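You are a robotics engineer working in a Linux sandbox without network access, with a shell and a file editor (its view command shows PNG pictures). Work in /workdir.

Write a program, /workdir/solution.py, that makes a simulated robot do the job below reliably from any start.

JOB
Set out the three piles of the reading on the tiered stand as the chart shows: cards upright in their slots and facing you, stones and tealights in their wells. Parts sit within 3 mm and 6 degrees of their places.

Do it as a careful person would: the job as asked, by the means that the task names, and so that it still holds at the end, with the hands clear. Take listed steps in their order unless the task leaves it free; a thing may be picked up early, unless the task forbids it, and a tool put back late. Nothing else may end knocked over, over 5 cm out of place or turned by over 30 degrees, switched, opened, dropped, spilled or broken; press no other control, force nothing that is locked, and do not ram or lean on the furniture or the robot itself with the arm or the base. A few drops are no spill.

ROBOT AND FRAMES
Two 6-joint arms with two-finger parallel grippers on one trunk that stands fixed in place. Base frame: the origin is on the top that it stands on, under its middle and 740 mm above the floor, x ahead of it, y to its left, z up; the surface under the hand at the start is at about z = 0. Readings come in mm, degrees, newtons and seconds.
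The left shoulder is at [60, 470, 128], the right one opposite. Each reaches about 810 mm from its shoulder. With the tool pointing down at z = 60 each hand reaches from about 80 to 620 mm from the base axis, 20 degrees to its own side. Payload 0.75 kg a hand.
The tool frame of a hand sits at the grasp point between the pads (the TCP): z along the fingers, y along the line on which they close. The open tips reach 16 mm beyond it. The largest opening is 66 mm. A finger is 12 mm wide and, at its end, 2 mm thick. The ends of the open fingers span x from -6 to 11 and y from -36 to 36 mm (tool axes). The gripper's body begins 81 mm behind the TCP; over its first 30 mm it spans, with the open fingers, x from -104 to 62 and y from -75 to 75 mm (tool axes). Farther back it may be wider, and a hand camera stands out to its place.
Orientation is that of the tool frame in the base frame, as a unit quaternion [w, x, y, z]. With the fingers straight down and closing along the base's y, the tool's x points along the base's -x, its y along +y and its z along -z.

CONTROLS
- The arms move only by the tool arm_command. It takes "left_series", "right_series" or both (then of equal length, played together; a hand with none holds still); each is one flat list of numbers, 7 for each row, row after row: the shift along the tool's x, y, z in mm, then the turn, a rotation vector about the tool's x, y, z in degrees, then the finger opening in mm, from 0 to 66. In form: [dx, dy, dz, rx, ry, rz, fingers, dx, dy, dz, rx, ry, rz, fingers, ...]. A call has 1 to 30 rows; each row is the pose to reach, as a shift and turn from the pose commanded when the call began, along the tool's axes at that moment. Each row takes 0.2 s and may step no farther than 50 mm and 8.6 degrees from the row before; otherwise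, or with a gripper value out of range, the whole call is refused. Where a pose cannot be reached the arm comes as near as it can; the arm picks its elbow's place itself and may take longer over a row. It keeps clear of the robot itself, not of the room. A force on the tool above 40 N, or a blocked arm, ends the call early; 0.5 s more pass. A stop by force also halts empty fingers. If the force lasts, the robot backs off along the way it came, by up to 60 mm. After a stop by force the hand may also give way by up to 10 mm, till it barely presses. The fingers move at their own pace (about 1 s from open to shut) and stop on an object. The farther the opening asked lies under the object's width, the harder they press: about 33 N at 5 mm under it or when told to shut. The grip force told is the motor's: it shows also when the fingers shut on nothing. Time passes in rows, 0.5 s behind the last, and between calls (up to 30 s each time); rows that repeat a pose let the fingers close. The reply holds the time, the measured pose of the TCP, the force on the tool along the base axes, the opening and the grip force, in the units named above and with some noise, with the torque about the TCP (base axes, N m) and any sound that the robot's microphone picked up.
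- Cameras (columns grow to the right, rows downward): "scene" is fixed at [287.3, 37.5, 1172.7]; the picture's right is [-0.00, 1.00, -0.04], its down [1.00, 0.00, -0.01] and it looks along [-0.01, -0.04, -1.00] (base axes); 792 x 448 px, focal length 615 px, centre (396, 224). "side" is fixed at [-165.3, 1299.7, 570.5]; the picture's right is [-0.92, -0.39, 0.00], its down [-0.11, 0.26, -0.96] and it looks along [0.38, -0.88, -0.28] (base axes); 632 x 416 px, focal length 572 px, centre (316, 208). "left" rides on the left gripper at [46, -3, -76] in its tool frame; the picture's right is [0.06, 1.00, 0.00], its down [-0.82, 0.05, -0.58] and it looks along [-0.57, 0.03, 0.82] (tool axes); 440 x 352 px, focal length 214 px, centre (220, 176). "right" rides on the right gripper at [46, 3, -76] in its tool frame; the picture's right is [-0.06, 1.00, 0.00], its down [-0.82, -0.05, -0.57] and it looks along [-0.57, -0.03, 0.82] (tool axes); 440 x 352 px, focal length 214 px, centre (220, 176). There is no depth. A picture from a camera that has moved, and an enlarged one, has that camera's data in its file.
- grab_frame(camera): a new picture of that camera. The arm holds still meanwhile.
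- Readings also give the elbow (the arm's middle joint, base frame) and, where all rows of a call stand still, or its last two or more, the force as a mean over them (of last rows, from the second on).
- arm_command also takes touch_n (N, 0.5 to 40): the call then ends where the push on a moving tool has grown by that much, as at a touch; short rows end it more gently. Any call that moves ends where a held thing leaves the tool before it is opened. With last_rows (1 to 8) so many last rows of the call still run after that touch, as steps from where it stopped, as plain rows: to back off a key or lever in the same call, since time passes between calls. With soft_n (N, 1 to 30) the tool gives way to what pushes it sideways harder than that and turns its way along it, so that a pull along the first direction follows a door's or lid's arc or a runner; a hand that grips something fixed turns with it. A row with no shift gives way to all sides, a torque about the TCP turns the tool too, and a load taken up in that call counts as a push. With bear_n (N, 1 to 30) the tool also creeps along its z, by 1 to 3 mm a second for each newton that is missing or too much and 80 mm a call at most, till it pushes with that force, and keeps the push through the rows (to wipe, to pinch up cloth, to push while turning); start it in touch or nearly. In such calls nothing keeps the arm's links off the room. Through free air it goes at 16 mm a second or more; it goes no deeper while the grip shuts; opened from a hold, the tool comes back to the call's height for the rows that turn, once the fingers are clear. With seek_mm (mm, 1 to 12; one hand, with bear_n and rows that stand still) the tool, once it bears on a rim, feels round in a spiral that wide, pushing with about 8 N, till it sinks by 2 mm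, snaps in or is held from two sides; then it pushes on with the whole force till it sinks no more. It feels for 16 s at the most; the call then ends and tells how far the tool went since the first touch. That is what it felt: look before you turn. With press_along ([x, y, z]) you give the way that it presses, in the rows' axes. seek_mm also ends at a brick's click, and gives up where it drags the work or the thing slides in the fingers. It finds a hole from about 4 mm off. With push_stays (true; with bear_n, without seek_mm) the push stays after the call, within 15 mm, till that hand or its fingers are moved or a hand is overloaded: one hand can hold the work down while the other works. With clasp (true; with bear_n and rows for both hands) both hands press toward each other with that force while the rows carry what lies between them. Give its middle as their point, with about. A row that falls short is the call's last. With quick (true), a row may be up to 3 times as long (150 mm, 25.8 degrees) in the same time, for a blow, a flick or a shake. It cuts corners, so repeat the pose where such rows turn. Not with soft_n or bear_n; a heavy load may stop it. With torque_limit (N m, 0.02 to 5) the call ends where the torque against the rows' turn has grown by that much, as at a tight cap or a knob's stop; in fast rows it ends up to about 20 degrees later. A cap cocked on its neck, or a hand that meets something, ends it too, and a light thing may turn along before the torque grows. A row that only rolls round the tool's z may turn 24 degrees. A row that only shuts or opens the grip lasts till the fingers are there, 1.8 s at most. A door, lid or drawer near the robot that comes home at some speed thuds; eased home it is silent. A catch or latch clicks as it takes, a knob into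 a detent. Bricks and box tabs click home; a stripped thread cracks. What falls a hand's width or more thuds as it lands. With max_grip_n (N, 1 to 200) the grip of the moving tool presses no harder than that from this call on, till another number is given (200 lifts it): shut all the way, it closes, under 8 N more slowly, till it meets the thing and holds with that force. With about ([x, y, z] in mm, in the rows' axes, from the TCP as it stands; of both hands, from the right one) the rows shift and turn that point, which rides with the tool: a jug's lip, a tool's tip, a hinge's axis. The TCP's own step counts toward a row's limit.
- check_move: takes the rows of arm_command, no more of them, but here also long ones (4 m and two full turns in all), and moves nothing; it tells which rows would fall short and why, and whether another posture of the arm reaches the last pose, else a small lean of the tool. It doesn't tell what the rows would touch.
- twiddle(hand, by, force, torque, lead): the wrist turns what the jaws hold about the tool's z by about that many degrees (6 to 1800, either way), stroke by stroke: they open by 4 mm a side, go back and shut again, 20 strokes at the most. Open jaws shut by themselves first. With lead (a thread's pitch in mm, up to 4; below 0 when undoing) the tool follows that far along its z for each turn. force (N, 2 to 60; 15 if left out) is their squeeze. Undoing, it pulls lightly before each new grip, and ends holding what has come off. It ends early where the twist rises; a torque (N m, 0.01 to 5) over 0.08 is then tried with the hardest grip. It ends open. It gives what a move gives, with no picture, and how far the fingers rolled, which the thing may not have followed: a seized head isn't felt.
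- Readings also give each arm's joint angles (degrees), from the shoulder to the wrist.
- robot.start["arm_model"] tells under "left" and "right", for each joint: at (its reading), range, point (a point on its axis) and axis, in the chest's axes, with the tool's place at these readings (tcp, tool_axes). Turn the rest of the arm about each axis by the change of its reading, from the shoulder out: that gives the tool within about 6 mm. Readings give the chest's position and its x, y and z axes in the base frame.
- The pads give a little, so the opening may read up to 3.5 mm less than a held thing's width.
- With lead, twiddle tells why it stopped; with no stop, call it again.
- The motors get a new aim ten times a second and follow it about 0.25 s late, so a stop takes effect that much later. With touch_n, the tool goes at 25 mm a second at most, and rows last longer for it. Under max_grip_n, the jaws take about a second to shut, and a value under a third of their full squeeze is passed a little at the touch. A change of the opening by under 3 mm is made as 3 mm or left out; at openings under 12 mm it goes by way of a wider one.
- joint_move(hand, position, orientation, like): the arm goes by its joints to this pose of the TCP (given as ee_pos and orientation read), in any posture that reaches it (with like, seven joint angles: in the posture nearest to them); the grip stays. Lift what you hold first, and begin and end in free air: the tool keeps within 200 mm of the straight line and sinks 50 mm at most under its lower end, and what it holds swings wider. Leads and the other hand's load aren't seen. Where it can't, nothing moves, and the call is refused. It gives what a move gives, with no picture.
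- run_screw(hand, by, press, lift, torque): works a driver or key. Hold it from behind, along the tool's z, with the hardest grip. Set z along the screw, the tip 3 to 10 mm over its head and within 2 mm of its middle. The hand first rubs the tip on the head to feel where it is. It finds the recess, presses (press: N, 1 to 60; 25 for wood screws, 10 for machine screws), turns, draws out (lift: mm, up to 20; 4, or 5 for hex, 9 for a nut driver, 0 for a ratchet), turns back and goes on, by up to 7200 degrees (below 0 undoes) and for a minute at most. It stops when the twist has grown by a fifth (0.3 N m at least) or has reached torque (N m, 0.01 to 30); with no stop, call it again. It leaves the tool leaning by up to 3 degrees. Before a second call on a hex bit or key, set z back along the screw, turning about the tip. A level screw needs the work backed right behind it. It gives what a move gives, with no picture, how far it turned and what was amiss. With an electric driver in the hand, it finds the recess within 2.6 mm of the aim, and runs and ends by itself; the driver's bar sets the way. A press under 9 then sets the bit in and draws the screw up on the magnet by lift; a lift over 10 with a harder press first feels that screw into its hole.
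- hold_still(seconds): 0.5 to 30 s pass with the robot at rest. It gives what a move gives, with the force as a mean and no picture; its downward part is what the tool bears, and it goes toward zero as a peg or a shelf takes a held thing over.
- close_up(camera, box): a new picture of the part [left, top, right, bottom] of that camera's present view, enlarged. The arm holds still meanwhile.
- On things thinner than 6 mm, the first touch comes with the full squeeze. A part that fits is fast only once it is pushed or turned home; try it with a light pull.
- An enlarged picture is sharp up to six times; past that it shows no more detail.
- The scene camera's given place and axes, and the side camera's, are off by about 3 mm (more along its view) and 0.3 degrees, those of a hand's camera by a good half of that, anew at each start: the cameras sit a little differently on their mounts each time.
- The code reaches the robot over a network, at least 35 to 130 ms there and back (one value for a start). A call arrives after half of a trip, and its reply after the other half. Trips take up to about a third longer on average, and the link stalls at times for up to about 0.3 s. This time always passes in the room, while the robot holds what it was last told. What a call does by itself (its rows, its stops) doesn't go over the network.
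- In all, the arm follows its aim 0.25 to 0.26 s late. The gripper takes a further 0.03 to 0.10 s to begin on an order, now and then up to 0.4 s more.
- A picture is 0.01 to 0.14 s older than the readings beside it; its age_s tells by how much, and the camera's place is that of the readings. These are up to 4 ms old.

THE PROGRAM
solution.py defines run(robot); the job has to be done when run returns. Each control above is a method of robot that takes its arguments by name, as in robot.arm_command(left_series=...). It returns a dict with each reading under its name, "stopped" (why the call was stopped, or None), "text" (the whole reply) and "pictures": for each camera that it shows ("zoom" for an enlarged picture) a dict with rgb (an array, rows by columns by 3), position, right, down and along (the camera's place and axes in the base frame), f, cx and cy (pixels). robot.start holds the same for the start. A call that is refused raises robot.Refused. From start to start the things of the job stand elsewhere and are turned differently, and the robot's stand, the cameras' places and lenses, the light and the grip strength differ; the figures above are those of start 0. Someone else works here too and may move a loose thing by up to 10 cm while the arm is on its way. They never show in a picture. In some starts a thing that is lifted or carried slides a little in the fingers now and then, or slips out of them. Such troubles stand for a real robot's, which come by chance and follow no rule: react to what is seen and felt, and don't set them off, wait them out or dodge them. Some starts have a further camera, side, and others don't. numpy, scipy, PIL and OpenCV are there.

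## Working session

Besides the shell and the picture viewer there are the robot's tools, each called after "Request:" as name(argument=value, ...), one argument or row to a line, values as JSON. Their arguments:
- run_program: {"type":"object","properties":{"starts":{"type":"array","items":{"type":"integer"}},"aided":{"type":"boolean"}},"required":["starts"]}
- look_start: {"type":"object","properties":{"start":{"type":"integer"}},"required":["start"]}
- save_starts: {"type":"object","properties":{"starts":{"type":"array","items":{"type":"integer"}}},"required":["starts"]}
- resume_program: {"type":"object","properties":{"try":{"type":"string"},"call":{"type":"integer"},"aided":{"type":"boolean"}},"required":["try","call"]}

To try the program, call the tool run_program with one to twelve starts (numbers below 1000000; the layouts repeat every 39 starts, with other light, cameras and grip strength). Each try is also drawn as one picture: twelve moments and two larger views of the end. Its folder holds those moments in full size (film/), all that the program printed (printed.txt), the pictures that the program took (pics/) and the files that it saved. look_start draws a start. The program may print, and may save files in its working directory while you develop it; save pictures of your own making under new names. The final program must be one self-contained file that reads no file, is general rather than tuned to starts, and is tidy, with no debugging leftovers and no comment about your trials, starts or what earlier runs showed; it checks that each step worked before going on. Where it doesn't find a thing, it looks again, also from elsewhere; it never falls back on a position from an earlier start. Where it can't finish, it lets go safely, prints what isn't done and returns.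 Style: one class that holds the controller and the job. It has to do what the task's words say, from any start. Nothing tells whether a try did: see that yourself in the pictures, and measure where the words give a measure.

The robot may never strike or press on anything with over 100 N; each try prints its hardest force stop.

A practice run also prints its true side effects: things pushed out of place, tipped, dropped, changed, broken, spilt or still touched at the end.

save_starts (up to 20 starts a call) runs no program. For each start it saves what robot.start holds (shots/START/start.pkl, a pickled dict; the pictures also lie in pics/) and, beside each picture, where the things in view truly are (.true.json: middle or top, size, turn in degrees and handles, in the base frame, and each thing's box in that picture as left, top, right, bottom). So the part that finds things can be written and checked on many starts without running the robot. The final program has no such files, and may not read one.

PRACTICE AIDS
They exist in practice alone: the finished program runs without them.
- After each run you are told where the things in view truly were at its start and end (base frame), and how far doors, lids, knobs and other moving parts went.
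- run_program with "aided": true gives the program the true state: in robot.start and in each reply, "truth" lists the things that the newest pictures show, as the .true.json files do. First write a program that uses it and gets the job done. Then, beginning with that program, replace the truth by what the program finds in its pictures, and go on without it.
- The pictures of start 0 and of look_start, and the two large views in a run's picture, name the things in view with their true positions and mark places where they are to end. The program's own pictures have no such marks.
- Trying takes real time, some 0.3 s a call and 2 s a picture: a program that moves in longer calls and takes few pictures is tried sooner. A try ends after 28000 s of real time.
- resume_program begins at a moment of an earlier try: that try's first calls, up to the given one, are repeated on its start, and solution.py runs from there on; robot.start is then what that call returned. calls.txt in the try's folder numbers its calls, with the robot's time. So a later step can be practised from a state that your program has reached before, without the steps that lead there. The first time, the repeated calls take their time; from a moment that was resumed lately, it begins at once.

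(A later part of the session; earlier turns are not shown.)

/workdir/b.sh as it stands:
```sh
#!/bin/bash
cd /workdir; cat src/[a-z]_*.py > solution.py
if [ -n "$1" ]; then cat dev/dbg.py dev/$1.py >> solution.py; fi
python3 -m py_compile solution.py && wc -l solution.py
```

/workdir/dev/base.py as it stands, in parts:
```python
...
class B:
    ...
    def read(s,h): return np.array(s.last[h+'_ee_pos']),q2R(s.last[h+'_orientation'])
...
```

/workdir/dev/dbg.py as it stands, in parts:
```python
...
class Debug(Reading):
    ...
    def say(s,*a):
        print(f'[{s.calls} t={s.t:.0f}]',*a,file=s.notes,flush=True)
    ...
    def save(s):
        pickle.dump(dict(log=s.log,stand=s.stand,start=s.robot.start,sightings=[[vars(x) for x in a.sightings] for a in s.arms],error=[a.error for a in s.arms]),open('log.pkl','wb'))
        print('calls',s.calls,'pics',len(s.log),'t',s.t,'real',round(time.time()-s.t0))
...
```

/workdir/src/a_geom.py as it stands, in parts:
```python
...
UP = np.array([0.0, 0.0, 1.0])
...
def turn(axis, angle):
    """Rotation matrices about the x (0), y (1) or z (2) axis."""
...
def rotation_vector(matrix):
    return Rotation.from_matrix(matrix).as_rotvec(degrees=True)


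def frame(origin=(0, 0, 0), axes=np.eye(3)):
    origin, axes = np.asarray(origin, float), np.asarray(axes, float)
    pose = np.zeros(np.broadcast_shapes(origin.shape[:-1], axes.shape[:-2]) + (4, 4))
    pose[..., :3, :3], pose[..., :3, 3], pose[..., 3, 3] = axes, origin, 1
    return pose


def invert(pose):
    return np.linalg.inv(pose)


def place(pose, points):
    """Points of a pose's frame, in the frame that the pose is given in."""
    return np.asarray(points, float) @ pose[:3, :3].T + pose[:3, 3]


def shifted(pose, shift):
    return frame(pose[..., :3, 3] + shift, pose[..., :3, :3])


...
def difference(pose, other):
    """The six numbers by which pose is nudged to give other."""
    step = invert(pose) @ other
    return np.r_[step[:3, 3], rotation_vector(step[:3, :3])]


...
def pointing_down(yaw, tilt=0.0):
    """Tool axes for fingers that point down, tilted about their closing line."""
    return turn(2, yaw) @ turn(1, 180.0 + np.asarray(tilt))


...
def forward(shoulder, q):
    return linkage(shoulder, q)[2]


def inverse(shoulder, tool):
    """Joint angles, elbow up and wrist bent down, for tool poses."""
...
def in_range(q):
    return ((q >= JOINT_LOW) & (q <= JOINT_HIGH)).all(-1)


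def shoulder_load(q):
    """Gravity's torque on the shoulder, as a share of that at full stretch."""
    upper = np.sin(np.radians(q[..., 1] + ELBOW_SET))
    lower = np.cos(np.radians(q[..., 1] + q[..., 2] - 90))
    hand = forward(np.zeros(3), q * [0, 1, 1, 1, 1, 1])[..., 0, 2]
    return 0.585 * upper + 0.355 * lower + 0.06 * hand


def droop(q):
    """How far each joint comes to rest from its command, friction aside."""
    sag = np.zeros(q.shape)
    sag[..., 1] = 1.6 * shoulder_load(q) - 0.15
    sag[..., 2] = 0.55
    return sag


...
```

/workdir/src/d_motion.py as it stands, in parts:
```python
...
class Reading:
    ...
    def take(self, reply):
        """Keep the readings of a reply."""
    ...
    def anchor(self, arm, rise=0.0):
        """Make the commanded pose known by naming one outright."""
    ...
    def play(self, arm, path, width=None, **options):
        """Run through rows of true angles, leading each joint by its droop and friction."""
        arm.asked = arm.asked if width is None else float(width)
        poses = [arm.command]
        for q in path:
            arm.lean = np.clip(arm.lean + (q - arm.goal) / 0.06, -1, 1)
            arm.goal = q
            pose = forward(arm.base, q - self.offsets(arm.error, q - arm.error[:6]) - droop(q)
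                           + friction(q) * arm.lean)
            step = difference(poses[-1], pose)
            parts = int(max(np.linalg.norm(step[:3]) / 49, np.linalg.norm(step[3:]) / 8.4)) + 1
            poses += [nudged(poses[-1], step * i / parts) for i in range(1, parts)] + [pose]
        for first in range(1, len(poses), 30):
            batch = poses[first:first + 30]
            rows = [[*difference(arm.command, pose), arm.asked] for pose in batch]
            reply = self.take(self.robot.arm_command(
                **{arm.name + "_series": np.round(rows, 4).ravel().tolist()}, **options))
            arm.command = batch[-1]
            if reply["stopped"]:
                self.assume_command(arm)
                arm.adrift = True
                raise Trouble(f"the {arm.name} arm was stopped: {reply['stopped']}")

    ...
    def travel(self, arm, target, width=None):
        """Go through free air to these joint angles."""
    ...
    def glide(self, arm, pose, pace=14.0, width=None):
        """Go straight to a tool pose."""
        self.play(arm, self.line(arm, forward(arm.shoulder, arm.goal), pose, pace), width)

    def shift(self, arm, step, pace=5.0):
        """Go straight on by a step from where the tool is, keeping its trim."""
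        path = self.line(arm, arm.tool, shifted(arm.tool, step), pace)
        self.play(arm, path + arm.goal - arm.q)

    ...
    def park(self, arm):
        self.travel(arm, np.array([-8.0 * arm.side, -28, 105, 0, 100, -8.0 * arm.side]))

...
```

```bash
cd /workdir; cut -d']' -f2- runs/011_start7/notes.txt | grep -v '^$' | head -90
```

```text
 arrive   [ 0.34  0.52  0.11 -0.22  0.2  -0.11] [0. 0. 0. 0. 0. 0.] [0. 0. 0.] [0. 0. 0.]
 hold     [ 0.34  0.52  0.11 -0.22  0.2  -0.11] [ 0.1  0.   0.1  0.  -0.1  0. ] [ 0.1  0.1 -0.5] [ 0.08  0.08 -0.03]
 zero     [ 0.34  0.52  0.11 -0.22  0.2  -0.11] [ 0.1  0.   0.1  0.  -0.1  0. ] [-0.1  0.1 -0.8] [0.08 0.13 0.13]
 q4       [ 0.34  0.52  0.11 -0.22  0.35 -0.11] [ 0.1  0.3  0.1 -0.1  0.6  0. ] [-1.7  0.8 -4.4] [ 0.69  0.74 -0.35]
 q4       [ 0.34  0.52  0.11 -0.22  0.5  -0.11] [ 0.1  0.3  0.1 -0.1  0.6  0. ] [-1.7  0.9 -4.4] [ 0.67  0.76 -0.27]
 q4       [ 0.34  0.52  0.11 -0.22  0.65 -0.11] [ 0.1  0.3  0.1 -0.1  0.6  0. ] [-1.6  0.9 -4.5] [ 0.67  0.76 -0.27]
 q4       [ 0.34  0.52  0.11 -0.22  0.8  -0.11] [ 0.2  0.4  0.1 -0.1  0.6  0. ] [-1.2  1.2 -4.6] [ 0.67  0.76 -0.27]
 q4       [ 0.34  0.52  0.11 -0.22  0.65 -0.11] [ 0.2  0.4  0.1 -0.1  0.6  0. ] [-1.2  1.3 -4.7] [ 0.69  0.79 -0.2 ]
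 q4       [ 0.34  0.52  0.11 -0.22  0.5  -0.11] [ 0.2  0.4  0.1 -0.1  0.6  0. ] [-1.   1.4 -5. ] [ 0.69  0.79 -0.2 ]
 q4       [ 0.34  0.52  0.11 -0.22  0.35 -0.11] [ 0.2  0.4  0.1 -0.1  0.7  0. ] [-1.1  1.5 -5.1] [ 0.69  0.94 -0.25]
 q4       [ 0.34  0.52  0.11 -0.22  0.2  -0.11] [ 0.2  0.4  0.1 -0.1  0.2  0. ] [ 0.5  0.8 -4.3] [0.41 0.46 0.09]
 q4       [ 0.34  0.52  0.11 -0.22  0.05 -0.11] [ 0.2  0.4  0.1 -0.1  0.2  0. ] [ 0.4  0.9 -4.4] [ 0.51  0.51 -0.01]
 q3       [ 0.34  0.52  0.11 -0.07  0.05 -0.11] [ 0.2  0.4  0.1 -0.1  0.2  0. ] [ 0.4  1.  -4.4] [ 0.51  0.51 -0.01]
 q3       [ 0.34  0.52  0.11  0.08  0.05 -0.11] [ 0.2  0.4  0.1 -0.1  0.2  0. ] [ 0.5  1.  -4.5] [ 0.51  0.51 -0.01]
 q3       [ 0.34  0.52  0.11  0.23  0.05 -0.11] [0.2 0.4 0.1 0.3 0.  0. ] [ 1.7  1.2 -4.9] [0.59 0.13 0.13]
 q3       [ 0.34  0.52  0.11  0.08  0.05 -0.11] [ 0.2  0.4  0.1  0.4  0.  -0.1] [ 1.9  1.4 -5.1] [0.69 0.23 0.18]
 q3       [ 0.34  0.52  0.11 -0.07  0.05 -0.11] [ 0.2  0.4  0.1  0.4  0.  -0.1] [ 2.   1.4 -5.2] [0.69 0.23 0.18]
 q3       [ 0.34  0.52  0.11 -0.22  0.05 -0.11] [ 0.2  0.4  0.1  0.   0.  -0.1] [ 1.6  0.7 -4.7] [0.44 0.34 0.22]
 q3       [ 0.34  0.52  0.11 -0.37  0.05 -0.11] [0.2 0.4 0.1 0.  0.  0. ] [ 1.6  0.7 -4.8] [0.51 0.41 0.2 ]
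 t: 26.6
left_width: 66.0
left_grip_force: 0.0
right_width: 66.0
right_grip_force: 0.1
, [0.0, 1.0, 0.0], [0.0, 0.0, 1.0]]
 arrive   [-0.2   0.31  0.55 -0.54 -0.52  0.36] [0. 0. 0. 0. 0. 0.] [0. 0. 0.] [0. 0. 0.]
 relax    [ 0. -0.  0.  0. -0.  0.] [0.  0.  0.  0.1 0.3 0.1] [-0.6  0.7 -0.5] [ 0.36  0.1  -0.2 ]
 hold     [ 0. -0.  0.  0. -0.  0.] [ 0.   0.  -0.1  0.1  0.3  0.1] [-0.6  0.7 -0.5] [ 0.36  0.1  -0.2 ]
 zero     [ 0. -0.  0.  0. -0.  0.] [ 0.   0.  -0.1  0.1  0.3  0.1] [-0.6  0.6 -0.5] [ 0.36  0.1  -0.2 ]
 q4       [ 0.    0.    0.   -0.    0.15  0.  ] [ 0.   0.  -0.1  0.1  0.3  0.1] [-0.6  0.6 -0.4] [ 0.36  0.1  -0.2 ]
 q4       [0.  0.  0.  0.  0.3 0. ] [ 0.   0.  -0.1  0.1  0.3  0.1] [-0.6  0.6 -0.5] [ 0.36  0.1  -0.2 ]
 q4       [0.   0.   0.   0.   0.45 0.  ] [ 0.   0.  -0.1  0.2  0.5  0.1] [-1.   1.2 -0.9] [ 0.51  0.26 -0.26]
 q4       [0.  0.  0.  0.  0.6 0. ] [0.  0.  0.  0.2 0.5 0.1] [-0.9  1.3 -1.3] [ 0.51  0.26 -0.26]
 q4       [0.   0.   0.   0.   0.45 0.  ] [0.  0.  0.  0.2 0.5 0.1] [-0.9  1.3 -1.4] [ 0.51  0.26 -0.26]
 q4       [0.  0.  0.  0.  0.3 0. ] [0.  0.  0.  0.2 0.5 0.1] [-1.   1.4 -1.5] [ 0.59  0.18 -0.23]
 q4       [ 0.    0.    0.   -0.    0.15  0.  ] [0.  0.  0.  0.2 0.6 0.1] [-1.2  1.6 -1.6] [ 0.61  0.31 -0.36]
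 q4       [ 0.  0.  0. -0. -0.  0.] [ 0.   0.  -0.4  0.4  0.4  0. ] [0.5 0.5 1. ] [ 0.41 -0.15 -0.21]
 q4       [ 0.    0.    0.    0.   -0.15  0.  ] [ 0.   0.  -0.3  0.4  0.2 -0.1] [0.7 0.2 1.2] [ 0.26 -0.15 -0.21]
 q3       [ 0.    0.    0.    0.15 -0.15  0.  ] [ 0.   0.1 -0.3  0.4  0.2 -0.1] [0.7 0.1 1.1] [ 0.26 -0.15 -0.21]
 q3       [ 0.    0.    0.    0.3  -0.15  0.  ] [ 0.   0.1 -0.3  0.3  0.2  0.1] [ 0.3 -0.3  0.8] [ 0.08 -0.33 -0.23]
 q3       [ 0.    0.    0.    0.45 -0.15  0.  ] [ 0.   0.1 -0.3  0.5  0.1  0.1] [1.1 0.2 0.5] [ 0.33 -0.59 -0.23]
 q3       [ 0.    0.    0.    0.3  -0.15  0.  ] [ 0.   0.1 -0.3  0.7  0.1  0.1] [1.5 0.5 0.3] [ 0.36 -0.61 -0.31]
 q3       [ 0.    0.    0.    0.15 -0.15  0.  ] [ 0.   0.1 -0.3  0.1  0.1  0.2] [ 0.3 -0.4  1. ] [ 0.08 -0.18 -0.28]
 q3       [ 0.    0.    0.    0.   -0.15  0.  ] [ 0.   0.1 -0.3  0.1  0.1  0.2] [ 0.2 -0.4  0.9] [ 0.08 -0.18 -0.28]
 q3       [ 0.    0.    0.   -0.15 -0.15  0.  ] [ 0.   0.1 -0.3  0.1  0.2  0.2] [ 0.1 -0.3  0.7] [ 0.18 -0.13 -0.38]
 t: 56.7
left_width: 66.0
left_grip_force: 0.1
right_width: 66.0
right_grip_force: 0.0
, [0.0, 1.0, 0.0], [0.0, 0.0, 1.0]]
 arrive   [-0.2   0.13  0.69 -0.24 -0.61  0.02] [0. 0. 0. 0. 0. 0.] [0. 0. 0.] [0. 0. 0.]
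 relax    [ 0. -0.  0. -0.  0.  0.] [ 0.   0.   0.  -0.1  0.   0. ] [-0.2  0.1 -0.3] [ 0.1   0.05 -0.1 ]
 hold     [ 0. -0.  0. -0.  0.  0.] [ 0.   0.   0.  -0.1  0.2  0. ] [-0.5  0.4 -0.4] [ 0.1   0.21 -0.15]
 zero     [ 0. -0.  0. -0.  0.  0.] [0.  0.  0.  0.  0.2 0. ] [-0.5  0.4 -0.4] [ 0.1   0.21 -0.15]
 q4       [ 0.   -0.    0.   -0.    0.15  0.  ] [0.  0.  0.  0.  0.2 0. ] [-0.4  0.4 -0.4] [ 0.1   0.21 -0.15]
 q4       [ 0.  -0.   0.  -0.   0.3  0. ] [0.  0.  0.  0.  0.3 0. ] [-0.4  0.4 -0.4] [ 0.26  0.21 -0.15]
 q4       [ 0.   -0.    0.   -0.    0.45  0.  ] [0.  0.  0.  0.  0.3 0. ] [-0.4  0.5 -0.4] [ 0.26  0.21 -0.15]
 q4       [ 0.  -0.   0.  -0.   0.6  0. ] [ 0.   0.   0.   0.4  0.8 -0.1] [-0.6  2.4 -1.8] [ 0.87  0.26 -0.25]
 q4       [ 0.   -0.    0.   -0.    0.45  0.  ] [ 0.   0.   0.   0.3  0.6 -0.1] [-0.4  1.9 -1.4] [ 0.77  0.16 -0.3 ]
 q4       [ 0.  -0.   0.  -0.   0.3  0. ] [ 0.   0.   0.   0.3  0.6 -0.1] [-0.6  1.9 -1.4] [ 0.77  0.16 -0.3 ]
 q4       [ 0.   -0.    0.   -0.    0.15  0.  ] [0.  0.  0.  0.3 0.6 0. ] [-0.6  1.9 -1.4] [ 0.77  0.16 -0.3 ]
 q4       [ 0. -0.  0. -0.  0.  0.] [0.  0.1 0.  0.1 0.6 0.1] [-0.8  1.4 -1. ] [ 0.46  0.16 -0.3 ]
 q4       [ 0.   -0.    0.   -0.   -0.15  0.  ] [ 0.   0.1  0.   0.4 -0.1  0. ] [ 1.4  0.6 -0.7] [ 0.26 -0.26 -0.01]
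 q3       [ 0.   -0.    0.    0.15 -0.15  0.  ] [ 0.   0.1  0.   0.4 -0.1 -0.1] [ 1.4  0.6 -0.7] [ 0.26 -0.26 -0.01]
 q3       [ 0.   -0.    0.    0.3  -0.15  0.  ] [ 0.   0.1  0.   0.4  0.  -0.1] [ 1.3  0.7 -0.8] [ 0.26 -0.26 -0.01]
 q3       [ 0.   -0.    0.    0.45 -0.15  0.  ] [ 0.   0.1  0.   0.5  0.  -0.1] [ 1.3  0.7 -0.8] [ 0.26 -0.26 -0.01]
 q3       [ 0.   -0.    0.    0.3  -0.15  0.  ] [ 0.   0.1 -0.1  0.5  0.1 -0.1] [ 1.1  1.1 -1. ] [ 0.43 -0.28 -0.09]
 q3       [ 0.   -0.    0.    0.15 -0.15  0.  ] [ 0.   0.1 -0.1  0.5  0.1 -0.1] [ 1.1  1.  -0.9] [ 0.51 -0.2  -0.11]
 q3       [ 0.   -0.    0.   -0.   -0.15  0.  ] [ 0.   0.1 -0.1  0.5  0.2 -0.1] [ 1.2  1.  -0.9] [ 0.43 -0.28 -0.09]
 q3       [ 0.   -0.    0.   -0.15 -0.15  0.  ] [ 0.   0.1 -0.1 -0.1  0.2  0. ] [0.  0.1 0.1] [ 0.1   0.05 -0.1 ]
 t: 79.8
left_width: 66.0
left_grip_force: 0.0
right_width: 66.0
right_grip_force: 0.0
, [0.0, 1.0, 0.0], [0.0, 0.0, 1.0]]
```

```bash
cd /workdir; cat > dev/e4.py <<'E'
def run(robot):
    j=Debug(robot)
    def jq(a):
        x=a.joints;s=-a.side;return np.array([s*x[0],x[1],x[3],s*x[4],x[5],s*x[6]])
    try:
        j.stand=frame((291,0,0))
        a=j.arms[0]; j.anchor(a,30)
        pose=frame((420,470,220),pointing_down(0))
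        j.travel(a,inverse(a.shoulder,shifted(pose,30*UP))); j.glide(a,pose); q0=jq(a); p0=a.read
        def rep_(t): j.say('%-6s'%t,inverse(a.base,a.command)+droop(q0)-q0,jq(a)-q0,a.read[:3,3]-p0[:3,3],np.array(j.last['left_contact_force']),np.array(j.last['left_ft_torque']))
        a.goal=q0.copy();a.lean[:]=0;j.play(a,[a.goal]);rep_('relax')
        qc=inverse(a.base,a.command)
        for k,d in [(4,.1)]*12+[(4,-.1)]*14+[(0,.06)]*14+[(5,.2)]*8:
                qn=qc+d*np.eye(6)[k]
                rows=[[*difference(a.command,forward(a.base,qc+(qn-qc)*s)),66] for s in(1,)]
                j.take(robot.arm_command(left_series=np.ravel(rows).tolist()));qc=qn;a.command=forward(a.base,qc);rep_(f'q{k}')
    finally: j.save()
E
./b.sh e4
```

```text
929 solution.py
```

Request:
run_program(
  starts=[7],
)

```text
start 7: the program ran to its end; ended at 48 s after 52 calls; force stops 0; side effects: none; picture: runs/012_start7/film.png
truly, at the start (base frame, mm): moon card middle [312.0, -345.0, 82.0], turned -90.0 degrees; flame card middle [282.0, 345.0, 82.0], turned -90.0 degrees; leaf card middle [382.0, 345.0, 82.0], turned -90.0 degrees; heart card middle [432.0, -345.0, 82.0], turned -90.0 degrees; sun card middle [252.0, -345.0, 82.0], turned -90.0 degrees; star card middle [432.0, 345.0, 82.0], turned -90.0 degrees; river card middle [332.0, 345.0, 82.0], turned -90.0 degrees; key card middle [372.0, -345.0, 82.0], turned -90.0 degrees; feather card middle [232.0, 345.0, 82.0], turned -90.0 degrees; jade marker middle [427.0, -193.0, 30.0], turned 179.0 degrees; yellow tealight middle [323.0, 237.0, 17.0], turned 90.0 degrees; rose quartz marker middle [244.0, 217.0, 30.0], turned -27.0 degrees; teal tealight middle [445.0, -81.0, 17.0],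 turned 22.0 degrees; lapis marker middle [606.0, 241.0, 21.0], turned -14.0 degrees; pink tealight middle [246.0, -259.0, 17.0], turned -90.0 degrees; tiered stand middle [291.0, 0.0, 46.0], turned -90.0 degrees
truly, at the end (base frame, mm): moon card middle [312.0, -345.0, 82.0], turned -90.0 degrees; flame card middle [282.0, 345.0, 82.0], turned -90.0 degrees; leaf card middle [382.0, 345.0, 82.0], turned -90.0 degrees; heart card middle [432.0, -345.0, 82.0], turned -90.0 degrees; sun card middle [252.0, -345.0, 82.0], turned -90.0 degrees; star card middle [432.0, 345.0, 82.0], turned -90.0 degrees; river card middle [332.0, 345.0, 82.0], turned -90.0 degrees; key card middle [372.0, -345.0, 82.0], turned -90.0 degrees; feather card middle [232.0, 345.0, 82.0], turned -90.0 degrees; jade marker middle [427.0, -193.0, 30.0], turned 179.0 degrees; yellow tealight middle [323.0, 237.0, 17.0], turned 90.0 degrees; rose quartz marker middle [244.0, 217.0, 30.0], turned -27.0 degrees; teal tealight middle [445.0, -81.0, 17.0], turned 22.0 degrees; lapis marker middle [606.0, 241.0, 21.0], turned -14.0 degrees; pink tealight middle [246.0, -259.0, 17.0], turned -90.0 degrees; sun cloth middle [439.0, 564.0, 25.0], its own corners [[325.0, 579.0, 54.0], [368.0, 530.0, 1.0], [599.0, 545.0, 15.0], [464.0, 706.0, 12.0]], 31% lying open
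calls 53 pics 0 t 47.8 real 31
```

```bash
cd /workdir; cut -d']' -f2- runs/012_start7/notes.txt | tr -s ' '
```

```text
 relax [-0. -0. 0. 0. 0. -0.] [0. 0. 0.1 0. 0.2 0. ] [-0.7 0.1 -0.6] [-1.8 0. 0. ] [-0.02 -0.02 0.02]
 q4 [-0. -0. 0. 0. 0.1 -0. ] [0. 0. 0.1 0. 0.2 0. ] [-0.8 0.1 -0.5] [-1.2 -0.2 -0.4] [-0.02 -0.04 0.01]
 q4 [-0. -0. 0. 0. 0.2 -0. ] [0. 0. 0. 0. 0.2 0. ] [-0.8 0.1 -0.5] [-0.8 0.5 -0.4] [-0.05 -0.01 0.01]
 q4 [-0. -0. 0. 0. 0.3 -0. ] [0. 0. 0. 0. 0.2 0. ] [-0.7 0.1 -0.4] [-0.8 -0.2 0.4] [-0.02 -0.03 0. ]
 q4 [-0. -0. 0. 0. 0.4 -0. ] [0. 0. 0. 0. 0.4 0. ] [-1.4 0.1 -0.4] [-1.5 -0.2 0. ] [-0.01 0. -0.01]
 q4 [-0. -0. 0. 0. 0.5 -0. ] [0. 0. 0. 0. 0.4 0. ] [-1.4 0.1 -0.3] [-1.1 0.2 -0.4] [-0.03 -0.03 0.04]
 q4 [-0. -0. 0. 0. 0.6 -0. ] [0. 0. 0. 0. 0.6 0. ] [-2.2 0.2 -0.1] [-1.5 -0.1 -1. ] [-0.01 -0.01 -0.03]
 q4 [-0. -0. 0. 0. 0.7 -0. ] [0. 0. 0. 0. 0.6 0. ] [-2.2 0.2 -0.1] [-1. -0.4 -0.3] [-0.04 0. 0.01]
 q4 [-0. -0. 0. 0. 0.8 -0. ] [0. 0. 0. 0. 0.7 0. ] [-2.5 0.2 0. ] [-0.8 0.4 -0.4] [-0.02 -0.02 -0.02]
 q4 [-0. -0. 0. 0. 0.9 -0. ] [ 0. 0. -0.1 0. 0.7 0. ] [-2.5 0.3 0. ] [-0.7 0.1 -0.1] [-0.01 -0.01 0.01]
 q4 [-0. -0. 0. 0. 1. -0.] [ 0. 0. -0.1 0. 0.7 0. ] [-2.4 0.3 0. ] [-0.8 -0.3 -0.4] [-0.02 0.02 0.03]
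 q4 [-0. -0. 0. 0. 1.1 -0. ] [ 0. 0.1 -0.1 0. 1.3 0. ] [-3.8 0.3 -0.1] [-1.5 -0.2 -0.1] [-0.02 -0.03 0. ]
 q4 [-0. -0. 0. 0. 1.2 -0. ] [ 0. 0.1 -0.1 0. 1.3 0. ] [-3.8 0.3 -0.1] [-1.7 -0.3 -1.1] [-0.02 -0.07 -0.02]
 q4 [-0. -0. 0. 0. 1.1 -0. ] [ 0. 0.1 -0.1 0. 1.3 0. ] [-3.7 0.3 0. ] [-1.2 1.2 0.3] [-0.01 -0.03 -0.02]
 q4 [-0. -0. 0. 0. 1. -0.] [ 0. 0.1 -0.1 0. 1.3 0. ] [-3.6 0.3 -0.2] [-2. 0.5 -0.7] [-0.02 -0.04 0. ]
 q4 [-0. -0. 0. 0. 0.9 -0. ] [ 0. 0.1 -0.1 0.1 0.9 0. ] [-2.4 0.5 -0.3] [-0.1 -0.1 -0.1] [ 0. -0.03 0. ]
 q4 [-0. -0. 0. 0. 0.8 -0. ] [ 0. 0.1 -0.1 0.1 0.9 0. ] [-2.4 0.5 -0.3] [ 0.1 -1.2 1.3] [ 0. 0.01 -0.01]
 q4 [-0. -0. 0. 0. 0.7 -0. ] [ 0. 0.1 -0.2 0.1 0.9 0. ] [-2.5 0.5 -0.3] [-1.3 -0.9 -1.1] [-0.04 -0.04 -0.01]
 q4 [-0. -0. 0. 0. 0.6 -0. ] [ 0. 0.2 -0.2 0.1 0.9 0. ] [-2.4 0.5 -0.3] [-2.2 0.1 0.1] [-0.01 0.02 -0.02]
 q4 [-0. -0. 0. 0. 0.5 -0. ] [ 0. 0.2 -0.2 -0.1 0.7 0. ] [-1.6 -0.2 -0.2] [ 0.3 -0.4 0. ] [-0.02 0.03 0.02]
 q4 [-0. -0. 0. 0. 0.4 -0. ] [ 0. 0.2 -0.2 -0.1 0.7 0. ] [-1.5 -0.2 -0.2] [-0.7 -0.4 0.1] [0. 0.03 0.06]
 q4 [-0. -0. 0. 0. 0.3 -0. ] [ 0. 0.2 -0.2 0. 0.4 0. ] [-0.1 -0.2 -0.2] [-0.2 -0.4 -0.1] [-0.03 0.01 -0.02]
 q4 [-0. -0. 0. 0. 0.2 -0. ] [ 0. 0.2 -0.2 0. 0.4 0. ] [-0.1 -0.2 -0.2] [-0.9 -0.4 1.1] [-0.01 0.01 -0.01]
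 q4 [-0. -0. 0. 0. 0.1 -0. ] [ 0. 0.2 -0.2 0. 0.4 0. ] [-0.2 -0.2 -0.2] [-0.9 0.2 -1. ] [-0.03 -0.02 -0.01]
 q4 [-0. -0. 0. 0. 0. -0.] [ 0. 0.2 -0.2 0. 0. 0. ] [ 1. 0.3 -0.2] [ 1.5 -0.4 1. ] [ 0.01 0.03 -0.03]
 q4 [-0. -0. 0. 0. -0.1 -0. ] [ 0. 0.2 -0.2 0. 0. 0. ] [ 1. 0.3 -0.2] [1.2 0.6 0.4] [-0.01 0.04 -0.01]
 q4 [-0. -0. 0. 0. -0.2 -0. ] [ 0. 0.2 -0.2 0. 0. 0. ] [ 1. 0.3 -0.3] [-0.1 0.3 0.4] [-0.03 0.02 -0.01]
 q0 [ 0.06 -0. 0. 0. -0.2 -0. ] [ 0. 0.2 -0.2 0. 0. 0. ] [ 1. 0.3 -0.3] [-0.1 -0.5 -0.3] [-0.02 0.03 0.01]
 q0 [ 0.12 -0. 0. 0. -0.2 -0. ] [ 0. 0.2 -0.2 0. 0. 0. ] [ 0.9 0.3 -0.4] [0.2 0.9 0.2] [-0.02 -0.05 -0.03]
 q0 [ 0.18 -0. 0. 0. -0.2 -0. ] [ 0. 0.2 -0.2 0. 0.1 0. ] [ 0.8 0.3 -0.3] [-1. 0.2 -0.1] [ 0.03 -0.03 -0.01]
 q0 [ 0.24 -0. 0. 0. -0.2 -0. ] [ 0. 0.2 -0.2 0. 0.1 0. ] [ 0.9 0.3 -0.3] [-0.6 -0.7 -1.1] [ 0.01 -0.04 0.01]
 q0 [ 0.3 -0. 0. 0. -0.2 -0. ] [ 0. 0.2 -0.2 0. 0.1 0. ] [ 0.9 0.3 -0.2] [-0.4 0. 0.1] [-0.01 -0.04 0.03]
 q0 [ 0.36 -0. 0. 0. -0.2 -0. ] [ 0. 0.2 -0.2 0.1 -0.1 0. ] [ 1.3 0.6 -0.2] [ 0.6 -0.3 0.4] [-0.01 0.02 -0.06]
 q0 [ 0.42 -0. 0. -0. -0.2 0. ] [ 0. 0.2 -0.2 0.1 -0.1 0. ] [ 1.4 0.6 -0.2] [-0.1 -0.6 0.3] [-0.01 0.04 -0.05]
 q0 [ 0.48 -0. 0. 0. -0.2 -0. ] [ 0. 0.2 -0.2 0.1 -0.1 0. ] [ 1.3 0.7 -0.2] [1.2 0.2 0.4] [ 0. 0.03 -0.03]
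 q0 [ 0.54 -0. 0. -0. -0.2 0. ] [ 0.1 0.2 -0.2 0.1 -0.2 0. ] [ 1.3 1.1 -0.2] [0.4 0. 0.8] [0.04 0.03 0.02]
 q0 [ 0.6 -0. 0. 0. -0.2 -0. ] [ 0.1 0.2 -0.2 0.1 -0.2 0. ] [ 1.5 0.9 -0.3] [ 1. -0.2 0.6] [ 0. 0.01 -0.03]
 q0 [ 0.66 -0. 0. -0. -0.2 0. ] [ 0.1 0.2 -0.2 0.1 -0.2 0. ] [ 1.5 1.3 -0.3] [-0.3 -0.6 0. ] [-0.05 0.06 -0.01]
 q0 [ 0.72 -0. 0. 0. -0.2 -0. ] [ 0.2 0.1 -0.2 0.1 -0.2 0. ] [ 1.6 1.9 -0.4] [0.1 0.2 1.2] [-0.05 0. 0.02]
 q0 [ 0.78 -0. 0. 0. -0.2 -0. ] [ 0.3 0.1 -0.2 0.1 0. 0. ] [ 1.1 2.2 -0.4] [-0.7 0.7 0.2] [-0.03 -0.02 -0.01]
 q0 [ 0.84 -0. 0. 0. -0.2 -0. ] [ 0.3 0.1 -0.2 0.1 0. 0. ] [ 0.9 2.7 -0.3] [-0.5 -0.4 -0.3] [ 0. -0.02 0. ]
 q5 [ 0.84 -0. 0. 0. -0.2 0.2 ] [ 0.4 0.2 -0.2 0.1 0. 0. ] [ 0.9 3. -0.2] [-1.2 -0.2 -1.1] [-0.03 -0.03 -0.02]
 q5 [ 0.84 -0. 0. 0. -0.2 0.4 ] [ 0.4 0.2 -0.2 0.1 0. 0. ] [ 0.9 3.1 -0.2] [-0.3 0.1 -0.4] [-0.03 0. 0.01]
 q5 [ 0.84 -0. 0. 0. -0.2 0.6 ] [ 0.6 0.2 -0.2 -0.1 0.1 0.3] [ 1. 3.6 -0.4] [-0.2 -0.5 -0.7] [0.01 0.04 0.02]
 q5 [ 0.84 -0. 0. 0. -0.2 0.8 ] [ 0.6 0.2 -0.2 0. -0.1 0.3] [ 1.5 4. -0.4] [-0.2 -0.4 -0.2] [-0.04 0. 0.03]
 q5 [ 0.84 -0. 0. 0. -0.2 1. ] [ 0.6 0.2 -0.2 0. -0.1 0.8] [ 1.5 4. -0.4] [ 0.7 0.2 -0.5] [ 0.01 -0.01 0.01]
 q5 [ 0.84 -0. 0. 0. -0.2 1.2 ] [ 0.6 0.2 -0.2 0. -0.1 0.8] [ 1.5 4.1 -0.4] [ 0.5 -0.5 0.6] [ 0. 0. -0.01]
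 q5 [ 0.84 -0. 0. 0. -0.2 1.4 ] [ 0.6 0.2 -0.2 0. 0.1 1.4] [ 1. 4.1 -0.4] [ 0.4 -0.5 -0.2] [ 0. -0.04 0.03]
 q5 [ 0.84 -0. 0. 0. -0.2 1.6 ] [ 0.6 0.2 -0.2 0. 0.1 1.4] [ 1. 4.1 -0.4] [-0.7 -1.2 0.4] [0. 0. 0.]
```

```bash
cd /workdir; python3 - <<'E'
s=open('src/d_motion.py').read()
s=s.replace("np.clip(arm.lean + (q - arm.goal) / 0.06, -1, 1)","np.clip(0.5 * arm.lean + (q - arm.goal) / 0.08, -1, 1)")
open('src/d_motion.py','w').write(s)
s=open('src/a_geom.py').read()
s=s.replace("1.6 * shoulder_load(q) - 0.15","1.6 * shoulder_load(q) + 0.08").replace("sag[..., 2] = 0.55","sag[..., 2] = 0.5\n    sag[..., 4] = 0.1")
open('src/a_geom.py','w').write(s)
E
cat > dev/e3.py <<'E'
def run(robot):
    j=Debug(robot)
    rng=np.random.default_rng(3)
    try:
        j.stand=frame((291,0,0))
        for a in j.arms: j.anchor(a,30)
        for a in j.arms: j.park(a)
        for a in j.arms:
          for rep in range(9):
            pose=frame((rng.uniform(230,370),a.side*rng.uniform(-60,120),220),turn(0,-rng.uniform(20,40)*a.side)@pointing_down(rng.choice([-90,90])))
            q=inverse(a.shoulder,shifted(pose,30*UP))
            if not in_range(q): continue
            pt=place(invert(pose),pose[:3,3]-120*UP)
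            e=lambda:(place(a.tool,pt)-place(pose,pt))
            j.travel(a,q); j.glide(a,pose); o=[e().round(1)]
            mode=rep%3
            a.goal=np.r_[a.q[:3],a.goal[3:] if mode<2 else a.q[3:]]
            for it in range(4):
                f=lambda q:np.r_[(place(forward(a.shoulder,q),pt)-place(pose,pt))[:2],rotation_vector(forward(a.shoulder,q)[:3,:3]@pose[:3,:3].T)[2]]
                S=np.transpose([f(a.q+x)-f(a.q) for x in .01*np.eye(6)[3:]])/.01
                st=np.r_[0,0,0,-np.linalg.solve(S,f(a.q))]
                if it==0: a.goal=a.q.copy()
                g=a.goal+st*(1 if it==0 else .7);b=np.array([0,0,0,1,1,0.])
                if mode==0: j.play(a,[g-.8*b,g-.8*b,g-.4*b,g])
                elif mode==1: j.play(a,[g+.7*b,g-.55*b,g+.4*b,g-.25*b,g+.1*b,g,g])
                else: j.play(a,[g])
                o+=[e()[:2].round(1)]
            j.shift(a,-9*UP,5);o+=['|',e().round(1)]
            j.say(mode,*o)
          j.park(a)
    finally: j.save()
E
./b.sh e3
```

```text
944 solution.py
```

Request:
run_program(
  starts=[7],
)

```text
start 7: the program ran to its end; ended at 276 s after 141 calls; force stops 0; side effects: none; picture: runs/013_start7/film.png
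truly, at the start (base frame, mm): moon card middle [312.0, -345.0, 82.0], turned -90.0 degrees; flame card middle [282.0, 345.0, 82.0], turned -90.0 degrees; leaf card middle [382.0, 345.0, 82.0], turned -90.0 degrees; heart card middle [432.0, -345.0, 82.0], turned -90.0 degrees; sun card middle [252.0, -345.0, 82.0], turned -90.0 degrees; star card middle [432.0, 345.0, 82.0], turned -90.0 degrees; river card middle [332.0, 345.0, 82.0], turned -90.0 degrees; key card middle [372.0, -345.0, 82.0], turned -90.0 degrees; feather card middle [232.0, 345.0, 82.0], turned -90.0 degrees; jade marker middle [427.0, -193.0, 30.0], turned 179.0 degrees; yellow tealight middle [323.0, 237.0, 17.0], turned 90.0 degrees; rose quartz marker middle [244.0, 217.0, 30.0], turned -27.0 degrees; teal tealight middle [445.0, -81.0, 17.0], turned 22.0 degrees; lapis marker middle [606.0, 241.0, 21.0], turned -14.0 degrees; pink tealight middle [246.0, -259.0, 17.0], turned -90.0 degrees; tiered stand middle [291.0, 0.0, 46.0], turned -90.0 degrees
truly, at the end (base frame, mm): moon card middle [312.0, -345.0, 82.0], turned -90.0 degrees; flame card middle [282.0, 345.0, 82.0], turned -90.0 degrees; leaf card middle [382.0, 345.0, 82.0], turned -90.0 degrees; heart card middle [432.0, -345.0, 82.0], turned -90.0 degrees; sun card middle [252.0, -345.0, 82.0], turned -90.0 degrees; star card middle [432.0, 345.0, 82.0], turned -90.0 degrees; river card middle [332.0, 345.0, 82.0], turned -90.0 degrees; key card middle [372.0, -345.0, 82.0], turned -90.0 degrees; feather card middle [232.0, 345.0, 82.0], turned -90.0 degrees; jade marker middle [427.0, -193.0, 30.0], turned 179.0 degrees; yellow tealight middle [323.0, 237.0, 17.0], turned 90.0 degrees; rose quartz marker middle [244.0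, 217.0, 30.0], turned -27.0 degrees; teal tealight middle [445.0, -81.0, 17.0], turned 22.0 degrees; lapis marker middle [606.0, 241.0, 21.0], turned -14.0 degrees; pink tealight middle [246.0, -259.0, 17.0], turned -90.0 degrees; sun cloth middle [439.0, 564.0, 25.0], its own corners [[325.0, 579.0, 54.0], [368.0, 530.0, 1.0], [599.0, 545.0, 15.0], [464.0, 706.0, 12.0]], 31% lying open
calls 142 pics 0 t 276.2 real 228
```

```bash
cd /workdir; cut -d']' -f2- runs/013_start7/notes.txt | sort -s -k1,1
```

```text
 0 [-0.7  0.7  0.4] [ 0.1 -0.2] [-0.3 -0.5] [1.7 1.5] [-0.8  1. ] | [-1.4  0.  -6.5]
 0 [ 1.2  0.3 -3.5] [ 0.5 -0.6] [ 0.3 -0.2] [-0.6 -0.2] [0.  2.8] | [ -0.1   0.4 -11.2]
 0 [ 0.5  0.4 -1. ] [0.3 0.1] [ 0.2 -1.2] [-1.2 -0.2] [-1.6  1.2] | [  0.4   1.9 -11.6]
 0 [ 0.8 -1.2  1.5] [1.5 0.5] [ 0.9 -1.2] [0.5 0.3] [-1.4 -1.4] | [-0.8 -0.3 -8.6]
 0 [ 1.5 -1.5  1. ] [ 0.6 -2.5] [1.3 2.3] [-1.3 -1.7] [0.7 0.5] | [ 0.6  1.4 -6.1]
 0 [ 2.1 -1.6  0.8] [0.8 0.7] [ 1.8 -0.9] [-1.5  0.5] [-0.  -2.1] | [ 0.3 -1.  -7.5]
 1 [-0.5 -0.6  1.5] [-0.8  0.3] [0.9 1.1] [-0.9  0.1] [ 1.4 -0.4] | [ 0.5 -0.9 -6.6]
 1 [ 1.6  0.8 -1.4] [-0.  1.] [ 0.1 -0.1] [0.4 0.3] [-0.9 -0.3] | [-0.2 -0.9 -9.3]
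 1 [ 1.2  0.6 -0.1] [-1.2  1. ] [1.  0.2] [-0.8 -0.9] [0.8 0.1] | [ 1.3 -0.3 -7.8]
 1 [-1.2 -0.5  0.5] [-1.2 -2.4] [-0.3 -0.2] [1.  1.4] [1.  0.4] | [-0.1  1.1 -5.5]
 1 [-0.  -0.3 -1.3] [-0.5 -1.6] [0.8 0.5] [-0.6 -0.5] [-0.6 -0.9] | [  0.5  -0.1 -10.2]
 1 [-0.9  0.1 -1.2] [ 0.2 -2.1] [-1.4  0.3] [0.4 0.4] [0.5 1.1] | [ -0.1   0.6 -10. ]
 2 [ 0.5  0.5 -0.3] [-0.   1.7] [-0.  -1.6] [ 0.2 -0.1] [0.2 0.4] | [ 0.2 -0.8 -7.7]
 2 [ 2.4  0.4 -0.2] [-0.3  0.6] [-0.4  0.5] [-0.2  0.5] [ 0.4 -0.1] | [ 1.  -0.5 -8.6]
 2 [1.  1.2 0.3] [1.4 1.2] [ 0.6 -0.2] [ 0.5 -0.2] [-2.5 -0.5] | [-1.8  0.2 -9.2]
 2 [-0.  -0.7 -0.9] [1.5 0.5] [0.1 0.6] [-0.5 -0. ] [-0.7 -1. ] | [ -0.2  -1.4 -10.4]
 2 [-0.2 -0.5 -1.6] [0.2 0.4] [0.5 0.3] [ 0.2 -0.2] [-0.5 -1.1] | [ 0.2 -0.5 -9.1]
 2 [ 1.1 -0.7 -0.6] [-0.  -1.4] [1.5 1. ] [1.4 1. ] [-1.   0.9] | [-1.3 -1.3 -9.6]
```

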